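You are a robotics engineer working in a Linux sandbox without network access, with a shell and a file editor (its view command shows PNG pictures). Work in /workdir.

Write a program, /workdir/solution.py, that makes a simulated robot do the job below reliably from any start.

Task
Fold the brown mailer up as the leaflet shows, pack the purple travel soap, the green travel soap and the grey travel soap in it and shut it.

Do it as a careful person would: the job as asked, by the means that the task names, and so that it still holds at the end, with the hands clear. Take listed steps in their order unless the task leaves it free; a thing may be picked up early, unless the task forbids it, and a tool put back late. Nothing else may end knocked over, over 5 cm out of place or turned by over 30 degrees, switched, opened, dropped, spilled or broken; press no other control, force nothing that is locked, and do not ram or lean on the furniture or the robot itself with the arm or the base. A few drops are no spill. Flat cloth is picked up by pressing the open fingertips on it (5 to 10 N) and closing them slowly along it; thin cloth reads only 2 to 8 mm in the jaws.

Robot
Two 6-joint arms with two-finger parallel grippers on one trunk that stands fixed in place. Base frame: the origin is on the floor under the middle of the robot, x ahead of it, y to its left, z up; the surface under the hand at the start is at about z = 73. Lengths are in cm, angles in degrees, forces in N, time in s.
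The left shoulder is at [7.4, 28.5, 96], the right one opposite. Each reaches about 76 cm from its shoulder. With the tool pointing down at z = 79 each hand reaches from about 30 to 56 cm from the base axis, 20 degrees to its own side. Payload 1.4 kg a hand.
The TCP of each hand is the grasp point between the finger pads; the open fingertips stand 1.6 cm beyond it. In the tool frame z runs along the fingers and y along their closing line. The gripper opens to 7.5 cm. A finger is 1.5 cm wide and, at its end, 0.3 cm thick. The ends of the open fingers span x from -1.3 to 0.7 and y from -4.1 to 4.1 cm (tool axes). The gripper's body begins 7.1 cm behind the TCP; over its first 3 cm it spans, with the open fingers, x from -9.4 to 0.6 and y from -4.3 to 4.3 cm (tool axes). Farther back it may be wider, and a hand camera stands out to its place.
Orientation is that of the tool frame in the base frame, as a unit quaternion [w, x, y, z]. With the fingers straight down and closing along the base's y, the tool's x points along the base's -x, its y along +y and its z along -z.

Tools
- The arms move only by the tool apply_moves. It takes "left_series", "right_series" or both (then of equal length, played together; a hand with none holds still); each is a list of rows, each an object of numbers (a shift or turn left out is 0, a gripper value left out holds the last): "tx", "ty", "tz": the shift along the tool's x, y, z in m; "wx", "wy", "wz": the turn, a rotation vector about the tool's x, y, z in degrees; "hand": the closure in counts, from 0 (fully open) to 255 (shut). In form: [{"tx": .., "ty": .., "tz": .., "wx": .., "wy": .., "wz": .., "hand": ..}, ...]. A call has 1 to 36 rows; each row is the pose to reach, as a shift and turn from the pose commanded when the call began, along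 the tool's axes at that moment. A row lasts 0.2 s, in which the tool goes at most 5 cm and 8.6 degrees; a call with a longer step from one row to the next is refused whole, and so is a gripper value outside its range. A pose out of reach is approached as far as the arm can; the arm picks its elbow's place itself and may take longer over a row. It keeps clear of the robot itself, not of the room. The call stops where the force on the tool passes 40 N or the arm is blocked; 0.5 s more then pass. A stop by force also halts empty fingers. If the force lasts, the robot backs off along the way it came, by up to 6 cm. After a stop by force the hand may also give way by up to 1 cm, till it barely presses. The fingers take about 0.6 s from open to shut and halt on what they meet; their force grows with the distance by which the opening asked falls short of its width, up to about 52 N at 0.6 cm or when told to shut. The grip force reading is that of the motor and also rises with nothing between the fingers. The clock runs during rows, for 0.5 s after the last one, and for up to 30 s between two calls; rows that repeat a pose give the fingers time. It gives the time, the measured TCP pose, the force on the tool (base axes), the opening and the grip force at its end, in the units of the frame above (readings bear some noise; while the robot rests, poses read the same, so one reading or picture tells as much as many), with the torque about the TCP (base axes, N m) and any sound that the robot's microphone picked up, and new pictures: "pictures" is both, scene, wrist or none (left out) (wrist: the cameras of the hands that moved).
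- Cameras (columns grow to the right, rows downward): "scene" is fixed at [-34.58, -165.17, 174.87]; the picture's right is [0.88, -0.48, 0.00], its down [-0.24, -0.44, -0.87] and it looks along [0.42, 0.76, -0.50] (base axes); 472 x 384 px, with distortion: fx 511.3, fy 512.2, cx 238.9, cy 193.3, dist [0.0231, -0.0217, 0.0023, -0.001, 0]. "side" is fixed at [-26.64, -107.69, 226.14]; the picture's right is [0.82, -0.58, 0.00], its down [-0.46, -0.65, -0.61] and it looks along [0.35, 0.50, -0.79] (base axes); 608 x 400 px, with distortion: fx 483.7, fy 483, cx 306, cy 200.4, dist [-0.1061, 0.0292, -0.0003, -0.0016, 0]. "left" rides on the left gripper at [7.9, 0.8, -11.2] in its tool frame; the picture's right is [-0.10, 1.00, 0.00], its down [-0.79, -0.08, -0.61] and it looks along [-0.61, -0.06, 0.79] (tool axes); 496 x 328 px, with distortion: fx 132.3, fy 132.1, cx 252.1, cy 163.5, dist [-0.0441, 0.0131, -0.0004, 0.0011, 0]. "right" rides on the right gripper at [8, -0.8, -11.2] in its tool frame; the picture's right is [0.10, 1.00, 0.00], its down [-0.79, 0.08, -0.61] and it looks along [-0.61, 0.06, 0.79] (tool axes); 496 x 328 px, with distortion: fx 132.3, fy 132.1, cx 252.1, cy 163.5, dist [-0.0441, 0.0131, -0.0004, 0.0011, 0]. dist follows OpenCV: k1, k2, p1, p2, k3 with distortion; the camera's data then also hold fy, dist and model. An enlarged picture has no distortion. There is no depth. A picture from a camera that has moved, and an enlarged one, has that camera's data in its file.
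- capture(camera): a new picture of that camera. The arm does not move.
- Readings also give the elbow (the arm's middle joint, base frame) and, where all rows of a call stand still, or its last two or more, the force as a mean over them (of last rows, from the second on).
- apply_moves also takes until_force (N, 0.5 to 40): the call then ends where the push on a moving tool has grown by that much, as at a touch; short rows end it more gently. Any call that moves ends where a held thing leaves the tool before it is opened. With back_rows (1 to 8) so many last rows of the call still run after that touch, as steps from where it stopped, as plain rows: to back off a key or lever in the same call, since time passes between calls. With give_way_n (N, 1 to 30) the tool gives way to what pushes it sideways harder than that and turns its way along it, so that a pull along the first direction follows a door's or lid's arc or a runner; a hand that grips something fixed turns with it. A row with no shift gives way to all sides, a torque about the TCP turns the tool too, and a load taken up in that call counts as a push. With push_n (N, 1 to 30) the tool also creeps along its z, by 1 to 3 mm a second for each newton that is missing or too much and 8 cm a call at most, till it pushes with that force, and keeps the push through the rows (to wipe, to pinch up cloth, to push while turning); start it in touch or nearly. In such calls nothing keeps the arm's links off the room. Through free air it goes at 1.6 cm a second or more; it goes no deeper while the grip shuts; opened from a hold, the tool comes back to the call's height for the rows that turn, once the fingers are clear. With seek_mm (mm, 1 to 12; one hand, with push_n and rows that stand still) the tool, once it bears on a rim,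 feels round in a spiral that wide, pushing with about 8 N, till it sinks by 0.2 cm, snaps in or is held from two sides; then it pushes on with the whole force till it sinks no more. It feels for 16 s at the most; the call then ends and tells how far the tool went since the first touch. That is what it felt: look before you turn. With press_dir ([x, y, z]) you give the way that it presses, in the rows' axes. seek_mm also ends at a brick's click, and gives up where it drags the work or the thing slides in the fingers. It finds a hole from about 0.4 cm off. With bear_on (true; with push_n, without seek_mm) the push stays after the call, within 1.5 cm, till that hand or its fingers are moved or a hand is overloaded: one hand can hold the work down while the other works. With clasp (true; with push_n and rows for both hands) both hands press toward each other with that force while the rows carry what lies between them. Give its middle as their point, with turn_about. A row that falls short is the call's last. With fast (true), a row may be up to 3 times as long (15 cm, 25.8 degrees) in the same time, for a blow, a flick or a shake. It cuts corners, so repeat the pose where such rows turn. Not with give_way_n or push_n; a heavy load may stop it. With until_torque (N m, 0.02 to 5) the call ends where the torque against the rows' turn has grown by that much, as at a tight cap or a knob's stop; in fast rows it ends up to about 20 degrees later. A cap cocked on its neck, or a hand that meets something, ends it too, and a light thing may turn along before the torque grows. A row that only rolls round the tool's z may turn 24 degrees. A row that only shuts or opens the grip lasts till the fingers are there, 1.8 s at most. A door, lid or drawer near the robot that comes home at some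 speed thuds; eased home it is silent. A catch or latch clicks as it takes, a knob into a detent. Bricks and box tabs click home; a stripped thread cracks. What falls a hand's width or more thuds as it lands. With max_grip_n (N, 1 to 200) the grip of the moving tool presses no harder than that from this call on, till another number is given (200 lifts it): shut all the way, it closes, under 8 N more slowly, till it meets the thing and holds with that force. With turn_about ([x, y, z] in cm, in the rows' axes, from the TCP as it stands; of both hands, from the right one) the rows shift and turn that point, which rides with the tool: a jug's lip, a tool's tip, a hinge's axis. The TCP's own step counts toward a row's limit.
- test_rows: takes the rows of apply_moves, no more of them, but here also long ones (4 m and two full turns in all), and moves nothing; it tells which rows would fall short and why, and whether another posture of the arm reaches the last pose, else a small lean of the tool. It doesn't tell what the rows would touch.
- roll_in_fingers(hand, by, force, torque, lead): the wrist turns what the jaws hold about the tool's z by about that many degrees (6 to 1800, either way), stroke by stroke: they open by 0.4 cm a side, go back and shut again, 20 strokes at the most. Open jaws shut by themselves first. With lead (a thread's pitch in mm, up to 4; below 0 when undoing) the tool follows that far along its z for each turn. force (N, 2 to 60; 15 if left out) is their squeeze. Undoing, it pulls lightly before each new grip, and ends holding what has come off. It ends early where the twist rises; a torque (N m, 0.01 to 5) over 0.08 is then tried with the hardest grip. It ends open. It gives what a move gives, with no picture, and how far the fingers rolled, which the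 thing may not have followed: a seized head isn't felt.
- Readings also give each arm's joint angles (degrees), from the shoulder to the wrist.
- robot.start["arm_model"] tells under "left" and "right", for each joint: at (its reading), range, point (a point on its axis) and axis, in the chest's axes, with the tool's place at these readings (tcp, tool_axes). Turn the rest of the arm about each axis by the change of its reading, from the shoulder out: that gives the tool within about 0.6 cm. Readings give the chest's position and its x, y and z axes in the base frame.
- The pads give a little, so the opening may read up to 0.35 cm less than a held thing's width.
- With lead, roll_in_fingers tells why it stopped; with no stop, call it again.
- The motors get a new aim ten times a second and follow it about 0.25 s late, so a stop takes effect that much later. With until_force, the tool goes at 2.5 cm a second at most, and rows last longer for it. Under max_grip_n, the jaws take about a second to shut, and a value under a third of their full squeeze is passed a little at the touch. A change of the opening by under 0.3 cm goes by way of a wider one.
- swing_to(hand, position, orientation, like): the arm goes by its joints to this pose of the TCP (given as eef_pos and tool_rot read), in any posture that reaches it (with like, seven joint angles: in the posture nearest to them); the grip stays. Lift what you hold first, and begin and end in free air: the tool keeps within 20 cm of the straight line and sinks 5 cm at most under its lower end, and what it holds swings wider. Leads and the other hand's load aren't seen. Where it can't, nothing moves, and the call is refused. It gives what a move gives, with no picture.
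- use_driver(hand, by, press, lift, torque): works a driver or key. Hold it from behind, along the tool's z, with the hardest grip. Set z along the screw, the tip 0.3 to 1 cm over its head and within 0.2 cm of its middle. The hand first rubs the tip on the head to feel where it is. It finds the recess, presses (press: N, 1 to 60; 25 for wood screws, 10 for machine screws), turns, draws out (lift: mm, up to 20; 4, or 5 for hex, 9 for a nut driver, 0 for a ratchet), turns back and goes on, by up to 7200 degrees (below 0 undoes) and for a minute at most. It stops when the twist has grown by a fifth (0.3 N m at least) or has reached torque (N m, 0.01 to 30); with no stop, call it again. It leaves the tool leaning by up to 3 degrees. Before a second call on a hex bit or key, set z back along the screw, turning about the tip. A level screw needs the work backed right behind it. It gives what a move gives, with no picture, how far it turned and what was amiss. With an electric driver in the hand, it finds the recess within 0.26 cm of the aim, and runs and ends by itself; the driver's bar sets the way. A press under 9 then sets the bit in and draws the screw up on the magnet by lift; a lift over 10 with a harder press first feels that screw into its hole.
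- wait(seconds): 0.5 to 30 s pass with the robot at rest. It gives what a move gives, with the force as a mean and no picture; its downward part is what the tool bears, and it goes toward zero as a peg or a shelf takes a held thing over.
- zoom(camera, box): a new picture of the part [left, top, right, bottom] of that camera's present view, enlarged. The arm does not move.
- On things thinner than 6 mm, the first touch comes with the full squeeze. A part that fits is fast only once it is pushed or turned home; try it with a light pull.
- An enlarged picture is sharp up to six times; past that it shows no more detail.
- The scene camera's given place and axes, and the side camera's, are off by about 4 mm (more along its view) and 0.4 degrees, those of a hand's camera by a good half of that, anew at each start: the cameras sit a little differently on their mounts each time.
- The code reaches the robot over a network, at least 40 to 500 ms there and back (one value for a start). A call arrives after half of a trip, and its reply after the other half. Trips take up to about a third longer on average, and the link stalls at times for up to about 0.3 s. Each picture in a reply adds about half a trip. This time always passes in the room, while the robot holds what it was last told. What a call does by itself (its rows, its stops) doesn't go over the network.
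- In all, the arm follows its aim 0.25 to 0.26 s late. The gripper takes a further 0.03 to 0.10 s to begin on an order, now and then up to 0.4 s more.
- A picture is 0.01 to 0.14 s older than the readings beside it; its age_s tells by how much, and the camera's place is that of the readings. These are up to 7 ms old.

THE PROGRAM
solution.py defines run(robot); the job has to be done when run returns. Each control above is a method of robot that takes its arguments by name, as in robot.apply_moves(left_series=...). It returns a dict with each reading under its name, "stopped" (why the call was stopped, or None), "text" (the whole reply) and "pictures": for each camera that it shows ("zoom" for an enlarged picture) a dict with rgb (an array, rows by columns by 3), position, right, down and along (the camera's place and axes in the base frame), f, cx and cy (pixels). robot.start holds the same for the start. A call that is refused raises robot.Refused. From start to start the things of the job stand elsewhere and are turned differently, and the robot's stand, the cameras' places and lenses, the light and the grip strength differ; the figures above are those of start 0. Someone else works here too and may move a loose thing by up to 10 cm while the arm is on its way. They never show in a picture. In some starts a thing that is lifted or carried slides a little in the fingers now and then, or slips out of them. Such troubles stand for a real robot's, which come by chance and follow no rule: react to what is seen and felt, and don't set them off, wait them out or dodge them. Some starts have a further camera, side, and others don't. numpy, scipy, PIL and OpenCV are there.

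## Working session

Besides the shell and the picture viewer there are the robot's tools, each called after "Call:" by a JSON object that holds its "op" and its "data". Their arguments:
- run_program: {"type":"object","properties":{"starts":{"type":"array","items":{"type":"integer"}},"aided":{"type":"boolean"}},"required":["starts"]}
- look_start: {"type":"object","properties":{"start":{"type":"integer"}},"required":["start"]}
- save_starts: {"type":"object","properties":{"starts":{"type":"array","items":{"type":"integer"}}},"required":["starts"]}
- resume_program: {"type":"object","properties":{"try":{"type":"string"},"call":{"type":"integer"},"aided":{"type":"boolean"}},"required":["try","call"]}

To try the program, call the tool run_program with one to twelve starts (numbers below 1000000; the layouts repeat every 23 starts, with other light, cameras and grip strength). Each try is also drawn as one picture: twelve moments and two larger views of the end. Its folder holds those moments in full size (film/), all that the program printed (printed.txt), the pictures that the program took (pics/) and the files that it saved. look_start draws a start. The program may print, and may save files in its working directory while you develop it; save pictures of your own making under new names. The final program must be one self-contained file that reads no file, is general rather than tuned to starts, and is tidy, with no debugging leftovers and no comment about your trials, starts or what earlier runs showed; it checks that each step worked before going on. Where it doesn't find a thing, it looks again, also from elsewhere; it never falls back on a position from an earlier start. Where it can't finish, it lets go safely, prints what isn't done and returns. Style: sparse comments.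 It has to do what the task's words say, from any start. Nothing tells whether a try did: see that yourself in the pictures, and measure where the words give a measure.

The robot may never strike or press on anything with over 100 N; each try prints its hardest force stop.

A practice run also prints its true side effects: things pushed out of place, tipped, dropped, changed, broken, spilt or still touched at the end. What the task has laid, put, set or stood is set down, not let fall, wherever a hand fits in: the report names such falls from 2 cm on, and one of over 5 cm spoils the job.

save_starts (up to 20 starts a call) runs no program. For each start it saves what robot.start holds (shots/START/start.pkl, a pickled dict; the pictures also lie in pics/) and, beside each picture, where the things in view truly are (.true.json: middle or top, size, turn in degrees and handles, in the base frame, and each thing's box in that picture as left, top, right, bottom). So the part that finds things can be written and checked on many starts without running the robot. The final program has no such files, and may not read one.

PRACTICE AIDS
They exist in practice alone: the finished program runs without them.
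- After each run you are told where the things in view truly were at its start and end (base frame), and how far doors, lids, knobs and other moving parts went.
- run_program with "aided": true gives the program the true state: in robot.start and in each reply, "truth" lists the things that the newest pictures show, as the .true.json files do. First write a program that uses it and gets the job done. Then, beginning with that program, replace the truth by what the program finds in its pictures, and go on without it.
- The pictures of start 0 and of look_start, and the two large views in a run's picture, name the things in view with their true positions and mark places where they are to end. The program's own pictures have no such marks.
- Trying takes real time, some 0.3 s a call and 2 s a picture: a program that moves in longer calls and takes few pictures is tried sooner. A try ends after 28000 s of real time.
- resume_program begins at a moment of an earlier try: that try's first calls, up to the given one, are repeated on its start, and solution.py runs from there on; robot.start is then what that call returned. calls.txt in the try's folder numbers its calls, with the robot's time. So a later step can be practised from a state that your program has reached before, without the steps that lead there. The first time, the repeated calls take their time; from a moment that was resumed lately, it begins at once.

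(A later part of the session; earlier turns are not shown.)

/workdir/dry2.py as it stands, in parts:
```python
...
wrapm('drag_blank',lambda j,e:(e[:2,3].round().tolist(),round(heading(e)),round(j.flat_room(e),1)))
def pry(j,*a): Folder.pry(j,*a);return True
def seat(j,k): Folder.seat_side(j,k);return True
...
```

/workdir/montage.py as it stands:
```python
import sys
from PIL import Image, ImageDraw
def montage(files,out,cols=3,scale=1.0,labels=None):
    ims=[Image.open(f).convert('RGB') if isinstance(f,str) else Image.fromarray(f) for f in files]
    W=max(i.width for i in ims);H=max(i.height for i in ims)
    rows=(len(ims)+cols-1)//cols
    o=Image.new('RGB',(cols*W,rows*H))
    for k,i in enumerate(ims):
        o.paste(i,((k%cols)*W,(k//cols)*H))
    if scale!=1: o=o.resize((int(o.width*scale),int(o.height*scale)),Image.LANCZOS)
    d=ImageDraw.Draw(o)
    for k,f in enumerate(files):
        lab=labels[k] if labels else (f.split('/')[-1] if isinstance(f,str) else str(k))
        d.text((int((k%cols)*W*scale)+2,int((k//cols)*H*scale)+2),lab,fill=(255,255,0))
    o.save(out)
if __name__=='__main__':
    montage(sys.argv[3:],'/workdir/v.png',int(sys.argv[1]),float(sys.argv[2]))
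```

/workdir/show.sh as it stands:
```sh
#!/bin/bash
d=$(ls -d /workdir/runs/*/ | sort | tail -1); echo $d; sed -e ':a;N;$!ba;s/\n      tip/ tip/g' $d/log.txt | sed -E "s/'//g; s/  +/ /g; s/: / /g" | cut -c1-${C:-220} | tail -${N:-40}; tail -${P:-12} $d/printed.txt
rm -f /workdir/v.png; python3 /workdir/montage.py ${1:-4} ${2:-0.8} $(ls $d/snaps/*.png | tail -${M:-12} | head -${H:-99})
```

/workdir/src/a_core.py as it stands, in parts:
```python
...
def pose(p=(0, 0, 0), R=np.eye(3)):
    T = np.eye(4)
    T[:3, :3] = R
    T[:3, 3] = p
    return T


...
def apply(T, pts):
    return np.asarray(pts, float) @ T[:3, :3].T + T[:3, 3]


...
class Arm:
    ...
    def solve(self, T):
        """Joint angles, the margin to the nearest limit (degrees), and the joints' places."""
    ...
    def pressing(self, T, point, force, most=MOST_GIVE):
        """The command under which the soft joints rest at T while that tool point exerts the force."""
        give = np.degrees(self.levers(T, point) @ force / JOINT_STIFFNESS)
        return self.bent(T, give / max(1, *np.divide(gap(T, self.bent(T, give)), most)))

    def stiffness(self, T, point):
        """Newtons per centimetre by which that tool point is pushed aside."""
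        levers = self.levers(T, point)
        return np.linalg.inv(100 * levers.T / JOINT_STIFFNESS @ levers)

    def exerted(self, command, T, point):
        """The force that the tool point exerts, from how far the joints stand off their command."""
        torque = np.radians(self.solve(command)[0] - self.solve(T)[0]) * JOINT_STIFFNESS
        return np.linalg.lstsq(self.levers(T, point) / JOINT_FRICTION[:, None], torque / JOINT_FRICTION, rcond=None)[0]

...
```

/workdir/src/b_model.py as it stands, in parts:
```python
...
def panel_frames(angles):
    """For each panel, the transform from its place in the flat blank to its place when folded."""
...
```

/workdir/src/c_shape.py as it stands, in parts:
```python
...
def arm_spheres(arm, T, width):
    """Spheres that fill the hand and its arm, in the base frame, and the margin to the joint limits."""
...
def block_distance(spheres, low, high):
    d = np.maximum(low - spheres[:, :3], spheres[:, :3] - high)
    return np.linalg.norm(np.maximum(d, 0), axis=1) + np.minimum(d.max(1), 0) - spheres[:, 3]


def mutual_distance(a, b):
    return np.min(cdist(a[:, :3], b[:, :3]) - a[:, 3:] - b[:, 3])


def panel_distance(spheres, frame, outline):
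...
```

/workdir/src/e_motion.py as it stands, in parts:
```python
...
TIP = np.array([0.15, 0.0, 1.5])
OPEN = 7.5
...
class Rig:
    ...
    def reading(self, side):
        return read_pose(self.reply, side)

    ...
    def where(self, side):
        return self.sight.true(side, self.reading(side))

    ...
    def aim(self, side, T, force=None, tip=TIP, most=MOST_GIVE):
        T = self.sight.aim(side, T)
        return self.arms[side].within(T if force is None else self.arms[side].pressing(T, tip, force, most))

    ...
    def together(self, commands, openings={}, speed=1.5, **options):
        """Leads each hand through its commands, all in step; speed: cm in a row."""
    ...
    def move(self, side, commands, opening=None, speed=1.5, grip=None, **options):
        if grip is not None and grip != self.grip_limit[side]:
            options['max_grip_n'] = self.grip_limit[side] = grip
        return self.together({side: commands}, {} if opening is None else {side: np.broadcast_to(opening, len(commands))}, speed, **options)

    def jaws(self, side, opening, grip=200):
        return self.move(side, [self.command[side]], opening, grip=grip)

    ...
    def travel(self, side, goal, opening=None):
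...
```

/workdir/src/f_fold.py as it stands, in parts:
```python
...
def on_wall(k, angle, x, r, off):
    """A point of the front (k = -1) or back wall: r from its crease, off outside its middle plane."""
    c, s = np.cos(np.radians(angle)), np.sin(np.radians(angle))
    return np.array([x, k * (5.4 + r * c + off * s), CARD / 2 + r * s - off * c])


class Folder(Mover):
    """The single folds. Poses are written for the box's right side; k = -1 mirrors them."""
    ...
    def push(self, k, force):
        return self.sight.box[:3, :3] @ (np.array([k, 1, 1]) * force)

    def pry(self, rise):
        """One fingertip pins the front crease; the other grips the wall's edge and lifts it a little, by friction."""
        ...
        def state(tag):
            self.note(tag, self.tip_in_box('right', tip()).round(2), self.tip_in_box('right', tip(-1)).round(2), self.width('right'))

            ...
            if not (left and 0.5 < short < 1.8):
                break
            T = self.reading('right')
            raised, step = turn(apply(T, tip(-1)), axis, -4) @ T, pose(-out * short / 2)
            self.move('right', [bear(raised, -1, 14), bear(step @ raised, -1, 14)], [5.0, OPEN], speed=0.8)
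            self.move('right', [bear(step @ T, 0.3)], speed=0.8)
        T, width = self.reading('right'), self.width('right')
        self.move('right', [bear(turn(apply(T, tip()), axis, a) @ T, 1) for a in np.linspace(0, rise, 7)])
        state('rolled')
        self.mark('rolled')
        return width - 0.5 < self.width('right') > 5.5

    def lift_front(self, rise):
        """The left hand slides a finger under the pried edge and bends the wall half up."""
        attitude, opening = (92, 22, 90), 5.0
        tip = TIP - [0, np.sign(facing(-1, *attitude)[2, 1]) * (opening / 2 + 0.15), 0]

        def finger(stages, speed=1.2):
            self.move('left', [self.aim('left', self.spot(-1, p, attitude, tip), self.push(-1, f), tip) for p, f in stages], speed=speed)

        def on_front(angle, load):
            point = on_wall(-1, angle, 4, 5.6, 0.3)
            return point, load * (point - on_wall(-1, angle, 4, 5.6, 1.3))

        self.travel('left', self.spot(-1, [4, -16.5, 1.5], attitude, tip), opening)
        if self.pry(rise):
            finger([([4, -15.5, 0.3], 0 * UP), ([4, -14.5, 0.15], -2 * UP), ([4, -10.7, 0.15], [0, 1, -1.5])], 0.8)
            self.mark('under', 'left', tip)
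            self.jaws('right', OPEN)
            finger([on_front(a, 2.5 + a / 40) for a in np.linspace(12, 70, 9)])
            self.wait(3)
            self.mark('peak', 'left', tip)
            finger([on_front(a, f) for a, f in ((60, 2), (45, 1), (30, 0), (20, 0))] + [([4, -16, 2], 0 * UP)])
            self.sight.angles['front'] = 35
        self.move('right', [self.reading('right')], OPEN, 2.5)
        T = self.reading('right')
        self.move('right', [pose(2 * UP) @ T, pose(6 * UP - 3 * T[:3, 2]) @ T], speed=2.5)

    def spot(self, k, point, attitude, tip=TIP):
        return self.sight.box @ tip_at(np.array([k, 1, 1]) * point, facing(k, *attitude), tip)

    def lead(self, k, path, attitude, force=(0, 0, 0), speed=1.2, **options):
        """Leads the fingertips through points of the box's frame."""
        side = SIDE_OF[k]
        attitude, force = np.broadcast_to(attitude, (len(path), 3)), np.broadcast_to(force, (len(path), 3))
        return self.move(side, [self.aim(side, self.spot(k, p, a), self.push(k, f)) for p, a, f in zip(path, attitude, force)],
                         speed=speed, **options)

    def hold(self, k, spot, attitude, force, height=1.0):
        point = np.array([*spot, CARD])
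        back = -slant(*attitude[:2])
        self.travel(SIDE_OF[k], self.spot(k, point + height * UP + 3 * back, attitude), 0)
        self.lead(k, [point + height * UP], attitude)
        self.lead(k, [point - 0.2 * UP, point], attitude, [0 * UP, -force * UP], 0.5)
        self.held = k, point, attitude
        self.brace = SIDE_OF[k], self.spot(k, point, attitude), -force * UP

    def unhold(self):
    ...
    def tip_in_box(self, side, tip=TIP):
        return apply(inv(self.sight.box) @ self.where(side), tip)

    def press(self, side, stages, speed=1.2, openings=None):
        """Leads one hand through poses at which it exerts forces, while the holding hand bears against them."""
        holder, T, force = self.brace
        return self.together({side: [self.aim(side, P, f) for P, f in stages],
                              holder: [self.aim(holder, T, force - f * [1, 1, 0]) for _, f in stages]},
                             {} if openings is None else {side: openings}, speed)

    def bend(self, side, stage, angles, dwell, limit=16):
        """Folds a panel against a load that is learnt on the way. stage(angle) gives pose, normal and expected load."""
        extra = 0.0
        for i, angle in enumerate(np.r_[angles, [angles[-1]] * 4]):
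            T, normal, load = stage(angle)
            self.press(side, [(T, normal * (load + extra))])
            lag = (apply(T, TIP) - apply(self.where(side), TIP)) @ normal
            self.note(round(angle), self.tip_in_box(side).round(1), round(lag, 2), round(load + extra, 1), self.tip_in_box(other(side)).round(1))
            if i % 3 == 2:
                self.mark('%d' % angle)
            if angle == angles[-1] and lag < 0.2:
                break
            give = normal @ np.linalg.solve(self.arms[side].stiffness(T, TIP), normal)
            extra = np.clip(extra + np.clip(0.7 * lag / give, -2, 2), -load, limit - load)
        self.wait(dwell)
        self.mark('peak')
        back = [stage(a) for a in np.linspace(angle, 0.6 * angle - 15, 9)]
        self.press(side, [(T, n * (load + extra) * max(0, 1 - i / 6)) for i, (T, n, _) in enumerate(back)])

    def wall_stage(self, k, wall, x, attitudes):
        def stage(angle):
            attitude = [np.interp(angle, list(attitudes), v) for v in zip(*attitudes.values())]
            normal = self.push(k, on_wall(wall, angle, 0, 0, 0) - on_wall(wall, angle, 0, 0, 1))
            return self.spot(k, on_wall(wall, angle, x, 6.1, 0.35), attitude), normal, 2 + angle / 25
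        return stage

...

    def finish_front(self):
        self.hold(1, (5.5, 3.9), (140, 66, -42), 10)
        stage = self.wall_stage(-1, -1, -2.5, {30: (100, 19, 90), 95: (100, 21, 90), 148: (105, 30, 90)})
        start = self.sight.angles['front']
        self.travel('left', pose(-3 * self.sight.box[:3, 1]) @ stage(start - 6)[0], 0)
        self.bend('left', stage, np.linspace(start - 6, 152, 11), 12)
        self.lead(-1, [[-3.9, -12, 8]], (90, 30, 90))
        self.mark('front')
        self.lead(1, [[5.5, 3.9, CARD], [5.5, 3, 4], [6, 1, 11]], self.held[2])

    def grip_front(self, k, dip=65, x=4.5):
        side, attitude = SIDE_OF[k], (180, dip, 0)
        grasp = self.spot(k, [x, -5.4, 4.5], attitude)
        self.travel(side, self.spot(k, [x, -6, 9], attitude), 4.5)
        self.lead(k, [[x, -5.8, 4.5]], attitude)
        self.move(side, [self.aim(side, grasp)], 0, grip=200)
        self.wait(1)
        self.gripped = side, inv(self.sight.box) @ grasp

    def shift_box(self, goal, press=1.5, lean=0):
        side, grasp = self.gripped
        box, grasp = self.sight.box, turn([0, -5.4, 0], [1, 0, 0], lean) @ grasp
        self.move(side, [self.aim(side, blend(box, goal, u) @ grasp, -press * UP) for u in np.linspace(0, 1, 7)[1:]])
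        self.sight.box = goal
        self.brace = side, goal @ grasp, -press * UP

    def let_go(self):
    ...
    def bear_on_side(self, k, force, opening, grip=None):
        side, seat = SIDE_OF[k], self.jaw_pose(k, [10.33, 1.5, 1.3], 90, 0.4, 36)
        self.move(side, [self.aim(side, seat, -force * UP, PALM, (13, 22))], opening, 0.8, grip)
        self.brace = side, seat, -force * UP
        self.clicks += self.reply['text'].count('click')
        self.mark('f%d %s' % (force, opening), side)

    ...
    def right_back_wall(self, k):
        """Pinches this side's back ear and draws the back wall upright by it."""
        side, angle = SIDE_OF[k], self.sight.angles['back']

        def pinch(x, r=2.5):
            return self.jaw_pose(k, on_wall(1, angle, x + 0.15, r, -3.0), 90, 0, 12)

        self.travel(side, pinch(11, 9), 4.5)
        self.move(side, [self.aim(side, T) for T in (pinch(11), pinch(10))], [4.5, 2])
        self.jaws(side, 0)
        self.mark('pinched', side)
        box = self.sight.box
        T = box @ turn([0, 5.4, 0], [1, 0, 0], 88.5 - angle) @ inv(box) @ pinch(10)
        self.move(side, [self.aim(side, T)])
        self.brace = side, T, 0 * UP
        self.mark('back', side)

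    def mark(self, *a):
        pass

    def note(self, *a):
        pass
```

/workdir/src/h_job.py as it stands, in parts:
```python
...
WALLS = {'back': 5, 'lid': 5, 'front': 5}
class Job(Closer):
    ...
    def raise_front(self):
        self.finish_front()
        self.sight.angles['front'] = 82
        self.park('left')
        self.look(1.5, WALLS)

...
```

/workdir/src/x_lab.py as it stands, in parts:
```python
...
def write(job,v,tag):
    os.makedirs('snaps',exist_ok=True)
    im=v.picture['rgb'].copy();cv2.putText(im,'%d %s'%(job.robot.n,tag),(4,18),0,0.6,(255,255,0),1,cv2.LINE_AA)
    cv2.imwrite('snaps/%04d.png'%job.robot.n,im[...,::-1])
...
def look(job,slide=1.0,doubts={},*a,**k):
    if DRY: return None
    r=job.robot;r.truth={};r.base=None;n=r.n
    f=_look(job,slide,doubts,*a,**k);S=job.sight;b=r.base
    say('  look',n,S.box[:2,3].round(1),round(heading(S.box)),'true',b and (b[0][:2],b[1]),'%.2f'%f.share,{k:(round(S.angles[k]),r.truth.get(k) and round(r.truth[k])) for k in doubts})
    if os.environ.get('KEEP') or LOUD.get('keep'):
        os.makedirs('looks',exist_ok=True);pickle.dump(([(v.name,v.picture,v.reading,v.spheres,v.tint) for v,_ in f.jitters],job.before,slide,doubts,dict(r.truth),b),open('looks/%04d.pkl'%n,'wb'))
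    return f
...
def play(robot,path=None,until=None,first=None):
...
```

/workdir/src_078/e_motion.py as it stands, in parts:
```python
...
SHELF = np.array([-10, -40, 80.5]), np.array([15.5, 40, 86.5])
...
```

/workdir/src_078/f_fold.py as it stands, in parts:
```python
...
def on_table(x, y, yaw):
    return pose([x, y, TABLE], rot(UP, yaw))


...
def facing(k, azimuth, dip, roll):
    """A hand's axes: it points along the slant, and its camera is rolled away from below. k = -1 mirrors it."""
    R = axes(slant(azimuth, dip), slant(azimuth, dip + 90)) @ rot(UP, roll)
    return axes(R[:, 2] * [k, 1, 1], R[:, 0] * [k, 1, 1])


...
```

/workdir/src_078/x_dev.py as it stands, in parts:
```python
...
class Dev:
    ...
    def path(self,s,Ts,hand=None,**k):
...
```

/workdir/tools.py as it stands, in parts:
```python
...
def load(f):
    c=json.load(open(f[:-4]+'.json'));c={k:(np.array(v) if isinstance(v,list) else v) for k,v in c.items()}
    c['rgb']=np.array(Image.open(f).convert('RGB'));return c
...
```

Call:
{"op": "resume_program", "data": {"try": "080_start9", "call": 92, "aided": true}}

```text
start 9: the program ran to its end; ended at 323 s after 104 calls; force stops 0; side effects: none; picture: runs/086_start9/film.png
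truly, at the start (base frame, cm): brown mailer middle [40.8, -7.6, 73.1], turned -79.0 degrees; travel soap middle [39.0, 35.2, 73.9], turned 40.0 degrees; brown mailer inside top [41.2, -7.5, 73.3], turned -79.0 degrees; travel soap middle [69.3, 23.9, 73.9], turned 89.0 degrees; travel soap middle [38.2, -40.2, 73.9], turned -176.0 degrees; brown mailer right front ear middle [34.5, -21.5, 73.1], turned to -0.0 degrees (shut 90.0, open 0.0); brown mailer front wall middle [32.0, -9.3, 73.1], turned to -0.0 degrees (shut 90.0, open 0.0); brown mailer right outer wall middle [43.6, -21.3, 73.1], turned to -0.0 degrees (shut 90.0, open 0.0); brown mailer right wall top middle [44.4, -25.2, 73.1], turned to 0.0 degrees (shut 90.0, open 0.0); brown mailer left inner wall middle [36.6, 13.9, 73.1], turned to 0.0 degrees (shut 90.0, open 0.0); brown mailer left wall top middle [37.3, 10.1, 73.1], turned to 0.0 degrees (shut 90.0, open 0.0); brown mailer left outer wall middle [38.1, 6.2, 73.1], turned to -0.0 degrees (shut 90.0, open 0.0); brown mailer left front ear middle [29.7, 2.9, 73.1], turned to -0.0 degrees (shut 90.0, open 0.0); brown mailer right inner wall middle [45.1, -29.1, 73.1], turned to 0.0 degrees (shut 90.0, open 0.0); brown mailer right back ear middle [52.0, -18.0, 73.1], turned to 0.0 degrees (shut 90.0, open 0.0); brown mailer back wall middle [49.7, -5.8, 73.1], turned to -0.0 degrees (shut 90.0, open 0.0)
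truly, at the end (base frame, cm): brown mailer middle [43.5, 5.5, 73.1], turned -178.0 degrees; travel soap middle [39.7, 46.0, 73.9], turned 41.0 degrees; brown mailer inside top [43.5, 5.1, 73.3], turned -178.0 degrees; travel soap middle [65.1, 32.6, 73.9], turned 88.0 degrees; travel soap middle [38.6, -48.2, 73.9], turned -175.0 degrees; brown mailer right lid wing middle [31.9, -5.9, 84.2], turned to 0.6 degrees (shut 90.0, open 0.0); brown mailer right back ear middle [31.3, -1.8, 76.3], turned to -4.7 degrees (shut 90.0, open 0.0); brown mailer back wall middle [43.7, -1.3, 76.5], turned to 67.1 degrees (shut 90.0, open 0.0); brown mailer lid middle [43.8, -5.6, 84.3], turned to -10.3 degrees (shut 90.0, open 0.0); brown mailer right outer wall middle [29.5, 5.1, 73.2], turned to 0.1 degrees (shut 90.0, open 0.0); brown mailer right front ear middle [30.8, 13.7, 74.7], turned to -0.3 degrees (shut 90.0, open 0.0); brown mailer front wall middle [43.2, 14.2, 74.7], turned to 25.8 degrees (shut 90.0, open 0.0); brown mailer right wall top middle [25.5, 4.9, 73.2], turned to -0.1 degrees (shut 90.0, open 0.0); brown mailer right inner wall middle [21.6, 4.8, 73.2], turned to -0.1 degrees (shut 90.0, open 0.0); brown mailer tuck flap middle [44.0, -10.3, 91.4], turned to -1.2 degrees (shut 90.0, open 0.0); brown mailer left lid wing middle [55.7, -5.2, 84.2], turned to 0.4 degrees (shut 90.0, open 0.0)
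truly, parts that move: brown mailer right front ear turns from 90 (shut) to 0 (open) degrees: -0 at the start, -0.3 to 0.9 on the way, -0.3 at the end; brown mailer front wall turns from 90 (shut) to 0 (open) degrees: -0 at the start, -0 to 51.4 on the way, 25.8 at the end; brown mailer right outer wall turns from 90 (shut) to 0 (open) degrees: -0 at the start, -0 to 5.6 on the way, 0.1 at the end; brown mailer right wall top turns from 90 (shut) to 0 (open) degrees: 0 at the start, -0.1 to 0 on the way, -0.1 at the end; brown mailer left inner wall turns from 90 (shut) to 0 (open) degrees: 0 at the start, -0.1 to 0 on the way, -0.1 at the end; brown mailer left wall top turns from 90 (shut) to 0 (open) degrees: 0 at the start, 0 to 0.1 on the way, 0.1 at the end; brown mailer left outer wall turns from 90 (shut) to 0 (open) degrees: -0 at the start, -0 to 0.5 on the way, 0.5 at the end; brown mailer left front ear turns from 90 (shut) to 0 (open) degrees: -0 at the start, -0 to 0.4 on the way, 0.3 at the end
```

```bash
cd /workdir; M=16 N=60 C=150 ./show.sh 4 0.7
```

```text
/workdir/runs/086_start9/
== next start_front 92 t 145.6
 look 96 [43.4 7.8] -164 true ([42.9, 7.5], -164.0) 0.90 {front (0, 0.0)}
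 shut [ 5.33 -6. 0.28] [ 5.36 -12.74 0.01] 6.55
 shut [ 5.46 -5.16 0.27] [ 5.39 -12.69 -0. ] 7.33
 rolled [ 5.4 -5.01 0.34] [ 5.33 -12.44 1.29] 7.29
# 112 rolled ([42.8, 7.8], -165.0, 0) {front 9}
# 114 under ([42.8, 7.8], -165.0, 0) {front 9} tip [ -4.38 -11.08 0.14] F [ 0.3 3.2 -2.4] w 5.03
# 118 peak ([42.6, 7.0], -169.0, 0) {front 51} tip [-4.29 -7.95 4.27] F [0.8 3.7 3.5] w 5.07
 look 121 [43. 7.3] -169 true ([42.7, 7.0], -169.0) 0.76 {front (27, 26)}
== next raise_back 124 t 196.6
# 132 under ([42.6, 7.4], -169.0, 17) {front 17} tip [ 1.31 15.58 2.49] F [-1.4 -0.9 0.7] w 0.0
# 137 holding ([42.6, 7.1], -169.0, 0) {lid 10, front 20, back 21} tip [ 0.95 -1.69 0.08] F [ 0.4 -0.1 -16.6] w 0.0
 44 [ 1. 10.3 4.3] 0.05 3.8 [ 1. -1.5 0.1]
 56 [1. 9.3 4.9] 0.21 4.3 [ 1. -1.5 0.1]
 67 [1. 8. 5.7] -0.14 5.1 [ 1. -1.5 0.2]
# 141 67 ([42.6, 7.1], -169.0, 0) {back 67, front 20}
 79 [1.2 6.6 6.1] -0.31 5.3 [ 1. -1.4 0.2]
 90 [1.2 5.5 6.2] -0.19 5.1 [ 1. -1.4 0.2]
 102 [1.2 4.3 6. ] -0.25 5.1 [ 1. -1.5 0.2]
# 145 101 ([42.6, 7.1], -169.0, 0) {back 104, front 20}
 113 [1.3 3.1 5.6] -0.34 4.8 [ 1. -1.5 0.1]
 125 [1.3 2.2 5.1] -0.21 4.2 [ 1. -1.5 0.1]
 136 [1.2 1.7 4.5] 0.27 4.1 [ 1. -1.5 0.1]
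# 149 136 ([42.6, 7.1], -169.0, 0) {back 134, front 20, lid -13}
 148 [1.3 1.5 4.3] 1.06 5.3 [ 1. -1.5 0.1]
 148 [1.3 1.4 4.1] 0.87 7.3 [ 1. -1.5 0.1]
 148 [1.4 1.2 4. ] 0.7 9.3 [ 1. -1.5 0.2]
# 153 148 ([42.6, 7.1], -169.0, 0) {back 140, front 20, lid -21, ear_bR -9, ear_bL -9}
 148 [1.4 1.1 3.9] 0.53 10.9 [ 1. -1.4 0.2]
 148 [1.4 1.1 3.8] 0.43 12.2 [ 1. -1.4 0.2]
# 157 peak ([42.6, 7.1], -169.0, 0) {back 143, front 20, lid -25, ear_bR -17, ear_bL -17, tuck -4}
 look 161 [42.9 7.2] -169 true ([42.6, 7.1], -169.0) 0.64 {back (83, 82), lid (-12, -10), front (21, 20)}
== next raise_front 164 t 271.9
 15 [ 2.5 -11.3 2.1] -0.76 2.6 [5.6 3.4 0.4]
 29 [ 2.5 -10.9 3. ] -0.2 2.1 [5.5 3.5 0.4]
 42 [ 2.5 -10.2 4. ] 0.07 2.3 [5.6 3.4 0.4]
# 172 42 ([42.6, 7.1], -169.0, 1) {front 40, back 81, ear_bR -6, lid -10, ear_bL -6}
 56 [ 2.4 -9.2 5.3] -0.05 3.0 [5.6 3.4 0.6]
 70 [ 2.6 -7.9 5.8] 0.01 3.4 [5.6 3.3 0.9]
 83 [ 2.6 -6.7 5.9] 0.24 4.0 [5.7 3.4 1.1]
# 176 83 ([42.7, 6.8], -169.0, 18) {front 42, back 75, ear_bR -6, outerR 3, lid -11}
 97 [ 2.5 -5.3 5.4] 0.2 5.4 [5.6 3.5 1.3]
 111 [ 2.4 -4.2 4.6] 0.09 7.1 [5.6 3.5 1.3]
 125 [ 1.7 -3. 3.6] -0.33 8.1 [5.5 3.8 1.3]
# 180 124 ([43.5, 5.4], -177.0, 23) {front 32, back 71, ear_bR -5, outerR 5, lid -11}
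 138 [ 1.2 -2.2 2.7] -0.55 7.0 [5.4 4.1 1.2]
 152 [ 0.9 -2.1 1.3] -0.82 5.6 [5.4 4.3 0.9]
# 184 peak ([43.9, 4.5], 177.0, 12) {front 48, back 70, ear_bR -5, outerR 3, lid -11}
# 187 front ([43.5, 5.5], -178.0, 0) {back 67, ear_bR -5, front 26, lid -10, ear_bL -6}
 look 189 [43.9 5.6] -178 true ([43.5, 5.5], -178.0) 0.70 {back (68, 67), lid (-12, -10), front (31, 26)}
== next ears_left 196 t 322.2
```

View /workdir/v.png

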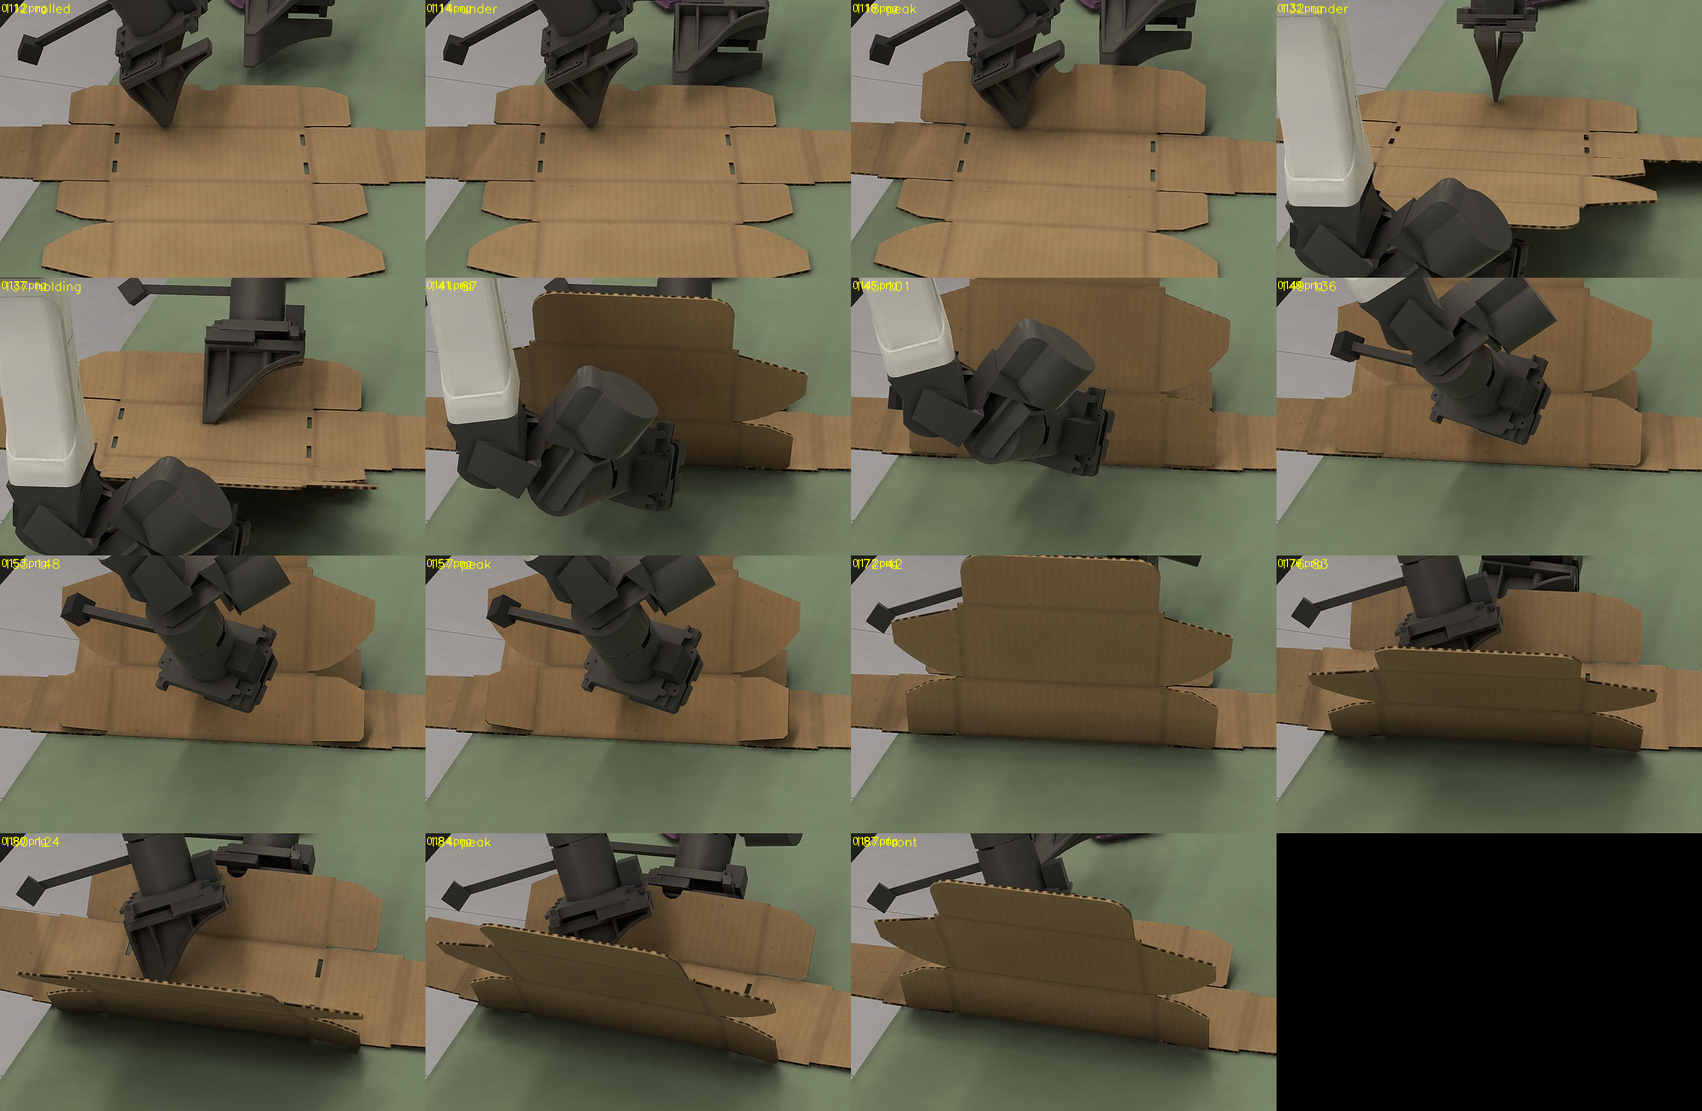

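```bash
cd /workdir; python3 - <<'E'
s=open('src/f_fold.py').read()
a=s.index("    def lift_front(self");b=s.index("    def spot(self")
s=s[:a]+'''    def lift_front(self, rise):
        """The left hand slides a finger under the pried edge and bends the wall half up."""
        attitude, opening = (92, 22, 90), 5.0
        tip = TIP - [0, np.sign(facing(-1, *attitude)[2, 1]) * (opening / 2 + 0.15), 0]
        self.travel('left', self.spot(-1, [4, -16.5, 1.5], attitude, tip), opening)
        if self.pry(rise):
            self.lead(-1, [[4, -15.5, 0.3], [4, -14.5, 0.15], [4, -10.6, 0.15]], attitude, [0 * UP, -2 * UP, [0, 1, -1.5]], 0.8, tip)
            self.mark('under', 'left', tip)
            self.jaws('right', OPEN)
            self.bend('left', self.wall_stage(-1, -1, -4, {0: attitude}, 5.7, tip), np.linspace(14, 68, 5), 3, tip)
            self.lead(-1, [[4, -16, 3]], attitude, tip=tip)
            self.sight.angles['front'] = 35
        self.move('right', [self.reading('right')], OPEN, 2.5)
        T = self.reading('right')
        self.move('right', [pose(2 * UP) @ T, pose(6 * UP - 3 * T[:3, 2]) @ T], speed=2.5)

'''+s[b:]
s=s.replace("""        state('rolled')
""","""        self.brace = 'right', self.where('right'), -20 * UP, tip()
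        state('rolled')
""")
s=s.replace("""force=(0, 0, 0), speed=1.2, **options):""","""force=(0, 0, 0), speed=1.2, tip=TIP):""")
s=s.replace("""[self.aim(side, self.spot(k, p, a), self.push(k, f)) for p, a, f in zip(path, attitude, force)],
                         speed=speed, **options)""","""[self.aim(side, self.spot(k, p, a, tip), self.push(k, f), tip) for p, a, f in zip(path, attitude, force)],
                         speed=speed)""")
s=s.replace("self.spot(k, point, attitude), -force * UP\n","self.spot(k, point, attitude), -force * UP, TIP\n")
s=s.replace("goal @ grasp, -press * UP\n","goal @ grasp, -press * UP, TIP\n")
s=s.replace("side, seat, -force * UP\n        self.clicks","side, seat, -force * UP, TIP\n        self.clicks")
s=s.replace("side, T, 0 * UP\n","side, T, 0 * UP, TIP\n")
s=s.replace("""speed=1.2, openings=None):""","""speed=1.2, openings=None, tip=TIP):""")
s=s.replace("""        holder, T, force = self.brace
        return self.together({side: [self.aim(side, P, f) for P, f in stages],
                              holder: [self.aim(holder, T, force - f * [1, 1, 0]) for _, f in stages]},""","""        holder, T, force, point = self.brace
        return self.together({side: [self.aim(side, P, f, tip) for P, f in stages],
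                              holder: [self.aim(holder, T, force - f * [1, 1, 0], point) for _, f in stages]},""")
s=s.replace("dwell, limit=16):","dwell, tip=TIP, limit=16):")
s=s.replace("""            self.press(side, [(T, normal * (load + extra))])
            lag = (apply(T, TIP) - apply(self.where(side), TIP)) @ normal
            self.note(round(angle), self.tip_in_box(side).round(1),""","""            self.press(side, [(T, normal * (load + extra))], tip=tip)
            lag = (apply(T, tip) - apply(self.where(side), tip)) @ normal
            self.note(round(angle), self.tip_in_box(side, tip).round(1),""")
s=s.replace("stiffness(T, TIP), normal)","stiffness(T, tip), normal)")
s=s.replace("for i, (T, n, _) in enumerate(back)])","for i, (T, n, _) in enumerate(back)], tip=tip)")
s=s.replace("def wall_stage(self, k, wall, x, attitudes):","def wall_stage(self, k, wall, x, attitudes, r=6.1, tip=TIP):")
s=s.replace("on_wall(wall, angle, x, 6.1, 0.35), attitude), normal, 2 + angle / 25","on_wall(wall, angle, x, r, 0.35), attitude, tip), normal, 2 + angle / 25")
a=s.index("    def finish_front(self");b=s.index("    def grip_front(self")
s=s[:a]+'''    def bend_front(self, spot, attitude, peak, dwell):
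        self.hold(1, spot, attitude, 15)
        stage = self.wall_stage(-1, -1, -2.5, {30: (100, 19, 90), 95: (100, 21, 90), 148: (105, 30, 90)})
        start = self.sight.angles['front'] - 6
        self.travel('left', pose(-3 * self.sight.box[:3, 1]) @ stage(start)[0], 0)
        self.bend('left', stage, np.linspace(start, peak, 2 + int((peak - start) / 14)), dwell)
        self.sight.angles['front'] = max(start, 0.62 * (peak - 14))
        self.lead(-1, [[-2.5, -13, 5]], (100, 22, 90))
        self.mark('front')
        self.lead(1, [[*spot, CARD], [spot[0], 0.8 * spot[1], 4], [6, 0.3 * spot[1], 11]], attitude, speed=2)

'''+s[b:]
s=s.replace("""            if i % 3 == 2:
                self.mark('%d' % angle)
""","").replace("for i, angle in enumerate(np.r_[angles, [angles[-1]] * 4]):","for angle in np.r_[angles, [angles[-1]] * 4]:")
open('src/f_fold.py','w').write(s)
s=open('src/h_job.py').read()
s=s.replace("""        self.finish_front()
        self.sight.angles['front'] = 82
""","""        self.bend_front((5.5, -0.3), (180, 65, 0), 105, 1)
        self.look(1.0, WALLS)
        self.bend_front((5.5, 3.7), (140, 66, -42), 152, 12)
""")
open('src/h_job.py','w').write(s)
s=open('dry2.py').read()
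s=s.replace("def pry(j,*a): Folder.pry(j,*a);return True","def pry(j,*a): Folder.pry(j,*a);return True")
open('dry2.py','w').write(s)
E
timeout 500 python3 dry2.py ears_left 9 0 2>&1 | tail -20
```

```text
9 t 235 cpu 6 * slide_soap (grey, [38.0, -40.0], [38.0, -48.0]) ; * slide_soap (purple, [39.0, 35.0], [40.0, 47.0]) ; * slide_soap (green, [70.0, 24.0], [65.0, 34.0]) ; * drag_blank ([43.0, 8.0], -137, np.float64(8.3)) ; * drag_blank ([43.0, 8.0], -168, np.float64(10.9)) ; ! 41 NEAR -1.0 ; ! 42 NEAR -1.5 ; ! 43 NEAR -1.6 ; ! 44 NEAR -1.7 ; ! 45 NEAR -1.4 ; ! 47 NEAR -1.6 ; ! 48 NEAR -1.3 ; ! 87 NEAR 2.2 ; ! 89 NEAR 2.2 ; ! 102 NEAR 2.0 ; ! 103 NEAR 1.7 ; ! 104 NEAR 1.7 ; ! 106 NEAR 1.7
0 t 216 cpu 4 * slide_soap (purple, [27.0, 23.0], [29.0, 47.0]) ; * slide_soap (green, [53.0, 18.0], [56.0, 35.0]) ; * drag_blank ([37.0, 8.0], -168, np.float64(3.2)) ; ! 32 NEAR -1.0 ; ! 33 NEAR -1.5 ; ! 34 NEAR -1.6 ; ! 35 NEAR -1.7 ; ! 36 NEAR -1.4 ; ! 38 NEAR -1.6 ; ! 39 NEAR -1.3 ; ! 78 NEAR 2.2 ; ! 80 NEAR 2.2 ; ! 93 NEAR 2.0 ; ! 94 NEAR 1.7 ; ! 95 NEAR 1.7 ; ! 97 NEAR 1.7
```

```bash
cd /workdir; sed -i 's/self.wall_stage(-1, -1, -4, {0: attitude}/self.wall_stage(-1, -1, 4, {0: attitude}/' src/f_fold.py; cat > t_pry.py <<'E'
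import sys,pickle
sys.path.insert(0,'/workdir/src')
from x_lab import *
n,j=pickle.load(open('runs/086_start9/raise_front.pkl','rb'))
j.sight.errors*=0;j.sight.local={s:np.zeros(6) for s in SIDES}
R_,L_=j.arms['right'],j.arms['left']
for bx,by,h in ((43,8,-168),(36,8,-168)):
  for spot,att,peak in (((5.5,-.3),(180,65,0),105),((7,-.3),(180,65,0),105),((7,0),(180,60,0),105),((5.5,3.7),(140,66,-42),152),((7,3.7),(140,66,-42),152),((7,3.7),(150,62,-32),152),((7,3.5),(155,60,-27),152),((8,3.7),(150,62,-32),152)):
    j.sight.box=on_table(bx,by,h)
    T=j.spot(1,np.array([*spot,.3]),att);SR,m=arm_spheres(R_,T,0)
    stage=j.wall_stage(-1,-1,-2.5,{30:(100,19,90),95:(100,21,90),148:(105,30,90)})
    near=min(mutual_distance(SR,arm_spheres(L_,stage(a)[0],0)[0]) for a in np.linspace(30,peak,12))
    c={}
    for a in np.linspace(30,peak,12):
        F=panel_frames({**FLAT,'front':a,'back':82,'lid':-11})
        for nme in ('front','ear_fR','back','lid','wingR','ear_bR','tuck'): c[nme]=min(c.get(nme,9),panel_distance(SR,j.sight.box@F[nme],PANELS[nme][3]).min())
    print(bx,spot,att,'margin',round(m),'near %.1f'%near,'shelf %.1f'%block_distance(SR[:-3],*SHELF).min(),{k:float(v.round(1)) for k,v in c.items() if v<2.5},round(-R_.exerted(R_.pressing(T,TIP,-15*UP),T,TIP)[2]))
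E
python3 t_pry.py
```

```text
43 (5.5, -0.3) (180, 65, 0) margin 38 near 2.2 shelf 7.2 {'front': 0.8, 'ear_fR': 1.3} 15
43 (7, -0.3) (180, 65, 0) margin 42 near 2.4 shelf 5.7 {'front': 0.8, 'ear_fR': 1.0} 15
43 (7, 0) (180, 60, 0) margin 50 near 3.0 shelf 5.1 {'front': 1.1, 'ear_fR': 1.0, 'wingR': 2.4} 15
43 (5.5, 3.7) (140, 66, -42) margin 21 near 1.7 shelf 8.5 {'front': 0.2, 'ear_fR': 1.6, 'back': 1.2, 'lid': 1.9, 'wingR': 2.1} 15
43 (7, 3.7) (140, 66, -42) margin 25 near 2.0 shelf 7.0 {'front': 0.2, 'ear_fR': 1.0, 'back': 1.2, 'lid': 2.0, 'wingR': 1.9, 'ear_bR': 2.3} 15
43 (7, 3.7) (150, 62, -32) margin 35 near 2.5 shelf 6.2 {'front': 0.3, 'ear_fR': 0.6, 'back': 1.2, 'lid': 1.9, 'wingR': 1.6, 'ear_bR': 1.9} 15
43 (7, 3.5) (155, 60, -27) margin 40 near 2.7 shelf 5.8 {'front': 0.2, 'ear_fR': 0.4, 'back': 1.4, 'lid': 1.9, 'wingR': 1.5, 'ear_bR': 1.9} 15
43 (8, 3.7) (150, 62, -32) margin 38 near 2.8 shelf 5.2 {'front': 0.3, 'ear_fR': 0.5, 'back': 1.2, 'lid': 2.0, 'wingR': 1.6, 'ear_bR': 1.8} 15
36 (5.5, -0.3) (180, 65, 0) margin 53 near 2.2 shelf 0.2 {'front': 0.8, 'ear_fR': 1.3} 15
36 (7, -0.3) (180, 65, 0) margin 56 near 2.4 shelf -1.3 {'front': 0.8, 'ear_fR': 1.0} 15
36 (7, 0) (180, 60, 0) margin 63 near 3.0 shelf -1.9 {'front': 1.1, 'ear_fR': 1.0, 'wingR': 2.4} 15
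36 (5.5, 3.7) (140, 66, -42) margin 35 near 1.7 shelf 1.5 {'front': 0.2, 'ear_fR': 1.6, 'back': 1.2, 'lid': 1.9, 'wingR': 2.1} 15
36 (7, 3.7) (140, 66, -42) margin 39 near 2.0 shelf 0.0 {'front': 0.2, 'ear_fR': 1.0, 'back': 1.2, 'lid': 2.0, 'wingR': 1.9, 'ear_bR': 2.3} 15
36 (7, 3.7) (150, 62, -32) margin 48 near 2.5 shelf -0.8 {'front': 0.3, 'ear_fR': 0.6, 'back': 1.2, 'lid': 1.9, 'wingR': 1.6, 'ear_bR': 1.9} 15
36 (7, 3.5) (155, 60, -27) margin 52 near 2.7 shelf -1.2 {'front': 0.2, 'ear_fR': 0.4, 'back': 1.4, 'lid': 1.9, 'wingR': 1.5, 'ear_bR': 1.9} 15
36 (8, 3.7) (150, 62, -32) margin 50 near 2.8 shelf -1.8 {'front': 0.3, 'ear_fR': 0.5, 'back': 1.2, 'lid': 2.0, 'wingR': 1.6, 'ear_bR': 1.8} 15
```

```bash
cd /workdir; python3 - <<'E'
s=open('t_pry.py').read()
s=s.replace("((43,8,-168),(36,8,-168))","((46,9,-170),(35,8,-168))")
a=s.index("in (((5.5");b=s.index(":\n",a)
s=s[:a]+"in (((2.5,0),(180,60,0),105),((2.5,3.7),(150,62,-32),152),((2.5,3.7),(145,62,-35),152))"+s[b:]
s=s.replace("-1,-1,-2.5,{30:(100,19,90),95:(100,21,90),148:(105,30,90)}","-1,-1,2.5,{30:(95,19,90),95:(97,21,90),148:(105,30,90)}")
s=s.replace("    c={}\n","    c={};print([round(L_.solve(stage(a)[0])[1]) for a in (20,60,100,152)],end=' ')\n")
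open('t_pry.py','w').write(s)
E
python3 t_pry.py
```

```text
[18, 18, 20, 19] 46 (2.5, 0) (180, 60, 0) margin 25 near 3.1 shelf 12.4 {'front': 0.7, 'ear_fR': 2.3, 'back': 2.5, 'lid': 2.4} 15
[18, 18, 20, 19] 46 (2.5, 3.7) (150, 62, -32) margin 10 near 2.6 shelf 13.4 {'front': 0.3, 'ear_fR': 2.5, 'back': 1.2, 'lid': 1.6} 15
[18, 18, 20, 19] 46 (2.5, 3.7) (145, 62, -35) margin 7 near 2.5 shelf 13.5 {'front': 0.2, 'ear_fR': 2.1, 'back': 1.2, 'lid': 1.9} 15
[18, 18, 20, 29] 35 (2.5, 0) (180, 60, 0) margin 54 near 3.1 shelf 1.5 {'front': 0.7, 'ear_fR': 2.3, 'back': 2.5, 'lid': 2.4} 15
[18, 18, 20, 29] 35 (2.5, 3.7) (150, 62, -32) margin 39 near 2.6 shelf 2.6 {'front': 0.3, 'ear_fR': 2.5, 'back': 1.2, 'lid': 1.6} 15
[18, 18, 20, 29] 35 (2.5, 3.7) (145, 62, -35) margin 35 near 2.5 shelf 2.7 {'front': 0.2, 'ear_fR': 2.1, 'back': 1.2, 'lid': 1.9} 15
```

```bash
cd /workdir; python3 - <<'E'
s=open('src/f_fold.py').read()
s=s.replace("self.wall_stage(-1, -1, -2.5, {30: (100, 19, 90), 95: (100, 21, 90), 148: (105, 30, 90)})","self.wall_stage(-1, -1, 2.5, {30: (95, 19, 90), 95: (97, 21, 90), 148: (105, 30, 90)})")
s=s.replace("[[-2.5, -13, 5]], (100, 22, 90)","[[2.5, -13, 5]], (95, 22, 90)").replace("[6, 0.3 * spot[1], 11]","[3, 0.3 * spot[1], 11]")
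open('src/f_fold.py','w').write(s)
s=open('src/h_job.py').read()
s=s.replace("(5.5, -0.3), (180, 65, 0)","(2.5, 0), (180, 60, 0)").replace("(5.5, 3.7), (140, 66, -42)","(2.5, 3.7), (150, 62, -32)")
open('src/h_job.py','w').write(s)
E
cat > solution.py <<'E'
import sys
sys.path.insert(0,'/workdir/src')
from x_lab import *
def run(robot):
    LOUD.update(mark=False,note=False,keep=True)
    play(robot,'080_start9/start_front')
E
timeout 500 python3 dry2.py ears_left 0 2>&1 | tail -20
```

```text
0 t 214 cpu 4 * slide_soap (purple, [27.0, 23.0], [29.0, 47.0]) ; * slide_soap (green, [53.0, 18.0], [56.0, 35.0]) ; * drag_blank ([37.0, 8.0], -168, np.float64(3.2))
```

Call:
{"op": "resume_program", "data": {"try": "080_start9", "call": 92, "aided": true}}

```text
start 9: the program crashed; ended at 530 s after 214 calls; force stops 0; side effects: parcel right back ear is still touched; parcel left back ear is still touched; picture: runs/087_start9/film.png
truly, at the start (base frame, cm): brown mailer middle [40.8, -7.6, 73.1], turned -79.0 degrees; travel soap middle [39.0, 35.2, 73.9], turned 40.0 degrees; brown mailer inside top [41.2, -7.5, 73.3], turned -79.0 degrees; travel soap middle [69.3, 23.9, 73.9], turned 89.0 degrees; travel soap middle [38.2, -40.2, 73.9], turned -176.0 degrees; brown mailer right front ear middle [34.5, -21.5, 73.1], turned to -0.0 degrees (shut 90.0, open 0.0); brown mailer front wall middle [32.0, -9.3, 73.1], turned to -0.0 degrees (shut 90.0, open 0.0); brown mailer right outer wall middle [43.6, -21.3, 73.1], turned to -0.0 degrees (shut 90.0, open 0.0); brown mailer right wall top middle [44.4, -25.2, 73.1], turned to 0.0 degrees (shut 90.0, open 0.0); brown mailer left inner wall middle [36.6, 13.9, 73.1], turned to 0.0 degrees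 (shut 90.0, open 0.0); brown mailer left wall top middle [37.3, 10.1, 73.1], turned to 0.0 degrees (shut 90.0, open 0.0); brown mailer left outer wall middle [38.1, 6.2, 73.1], turned to -0.0 degrees (shut 90.0, open 0.0); brown mailer left front ear middle [29.7, 2.9, 73.1], turned to -0.0 degrees (shut 90.0, open 0.0); brown mailer right inner wall middle [45.1, -29.1, 73.1], turned to 0.0 degrees (shut 90.0, open 0.0); brown mailer right back ear middle [52.0, -18.0, 73.1], turned to 0.0 degrees (shut 90.0, open 0.0); brown mailer back wall middle [49.7, -5.8, 73.1], turned to -0.0 degrees (shut 90.0, open 0.0)
truly, at the end (base frame, cm): brown mailer middle [41.4, -3.0, 73.2], turned -96.0 degrees; travel soap middle [39.7, 46.0, 73.9], turned 41.0 degrees; brown mailer inside top [41.8, -3.0, 73.3], turned -96.0 degrees; travel soap middle [65.1, 32.6, 73.9], turned 88.0 degrees; travel soap middle [38.6, -48.2, 73.9], turned -175.0 degrees; brown mailer right back ear middle [43.5, -13.3, 76.8], turned to 88.5 degrees (shut 90.0, open 0.0); brown mailer left back ear middle [45.8, 6.6, 76.8], turned to 89.7 degrees (shut 90.0, open 0.0); brown mailer right outer wall middle [40.0, -16.3, 75.2], turned to 34.0 degrees (shut 90.0, open 0.0); brown mailer left outer wall middle [43.0, 10.9, 73.2], turned to 0.1 degrees (shut 90.0, open 0.0); brown mailer right wall top middle [39.6, -19.5, 77.5], turned to 0.6 degrees (shut 90.0, open 0.0); brown mailer left front ear middle [36.8, 10.0, 76.6], turned to -2.6 degrees (shut 90.0, open 0.0); brown mailer left wall top middle [43.4, 14.7, 73.5], turned to 64.7 degrees (shut 90.0, open 0.0); brown mailer right front ear middle [33.1, -14.3, 76.5], turned to -25.6 degrees (shut 90.0, open 0.0); brown mailer left inner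 wall middle [43.6, 16.2, 77.1], turned to 2.2 degrees (shut 90.0, open 0.0); brown mailer right lid wing middle [47.5, -15.6, 85.4], turned to -0.5 degrees (shut 90.0, open 0.0); brown mailer right inner wall middle [39.2, -22.8, 79.5], turned to -2.6 degrees (shut 90.0, open 0.0)
truly, parts that move: brown mailer right front ear turns from 90 (shut) to 0 (open) degrees: -0 at the start, -49.9 to 0.8 on the way, -25.6 at the end; brown mailer front wall turns from 90 (shut) to 0 (open) degrees: -0 at the start, -0 to 152.4 on the way, 80.5 at the end; brown mailer right outer wall turns from 90 (shut) to 0 (open) degrees: -0 at the start, -0 to 85.2 on the way, 34 at the end; brown mailer right wall top turns from 90 (shut) to 0 (open) degrees: 0 at the start, -0.1 to 7.7 on the way, 0.6 at the end; brown mailer left inner wall turns from 90 (shut) to 0 (open) degrees: 0 at the start, -0.1 to 13.8 on the way, 2.2 at the end; brown mailer left wall top turns from 90 (shut) to 0 (open) degrees: 0 at the start, 0 to 111 on the way, 64.7 at the end; brown mailer left outer wall turns from 90 (shut) to 0 (open) degrees: -0 at the start, -0 to 3.4 on the way, 0.1 at the end; brown mailer left front ear turns from 90 (shut) to 0 (open) degrees: -0 at the start, -46.4 to 0.4 on the way, -2.6 at the end
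Traceback (most recent call last):
  File "solution.py", line 6, in run
    play(robot,'080_start9/start_front')
    ~~~~^^^^^^^^^^^^^^^^^^^^^^^^^^^^^^^^
  File "/workdir/src/x_lab.py", line 84, in play
    try: getattr(j,name)()
         ~~~~~~~~~~~~~~~^^
  File "/workdir/src/h_job.py", line 114, in lock_left
    self.roll_side(-1)
    ~~~~~~~~~~~~~~^^^^
  File "/workdir/src/f_fold.py", line 246, in roll_side
    self.clamp_side(k)
    ~~~~~~~~~~~~~~~^^^
  File "/workdir/src/f_fold.py", line 256, in clamp_side
    self.bear_on_side(k, 0, 0, 200)
    ~~~~~~~~~~~~~~~~~^^^^^^^^^^^^^^
  File "/workdir/src/f_fold.py", line 252, in bear_on_side
    self.clicks += self.reply['text'].count('click')
    ^^^^^^^^^^^
AttributeError: 'Job' object has no attribute 'clicks'
```

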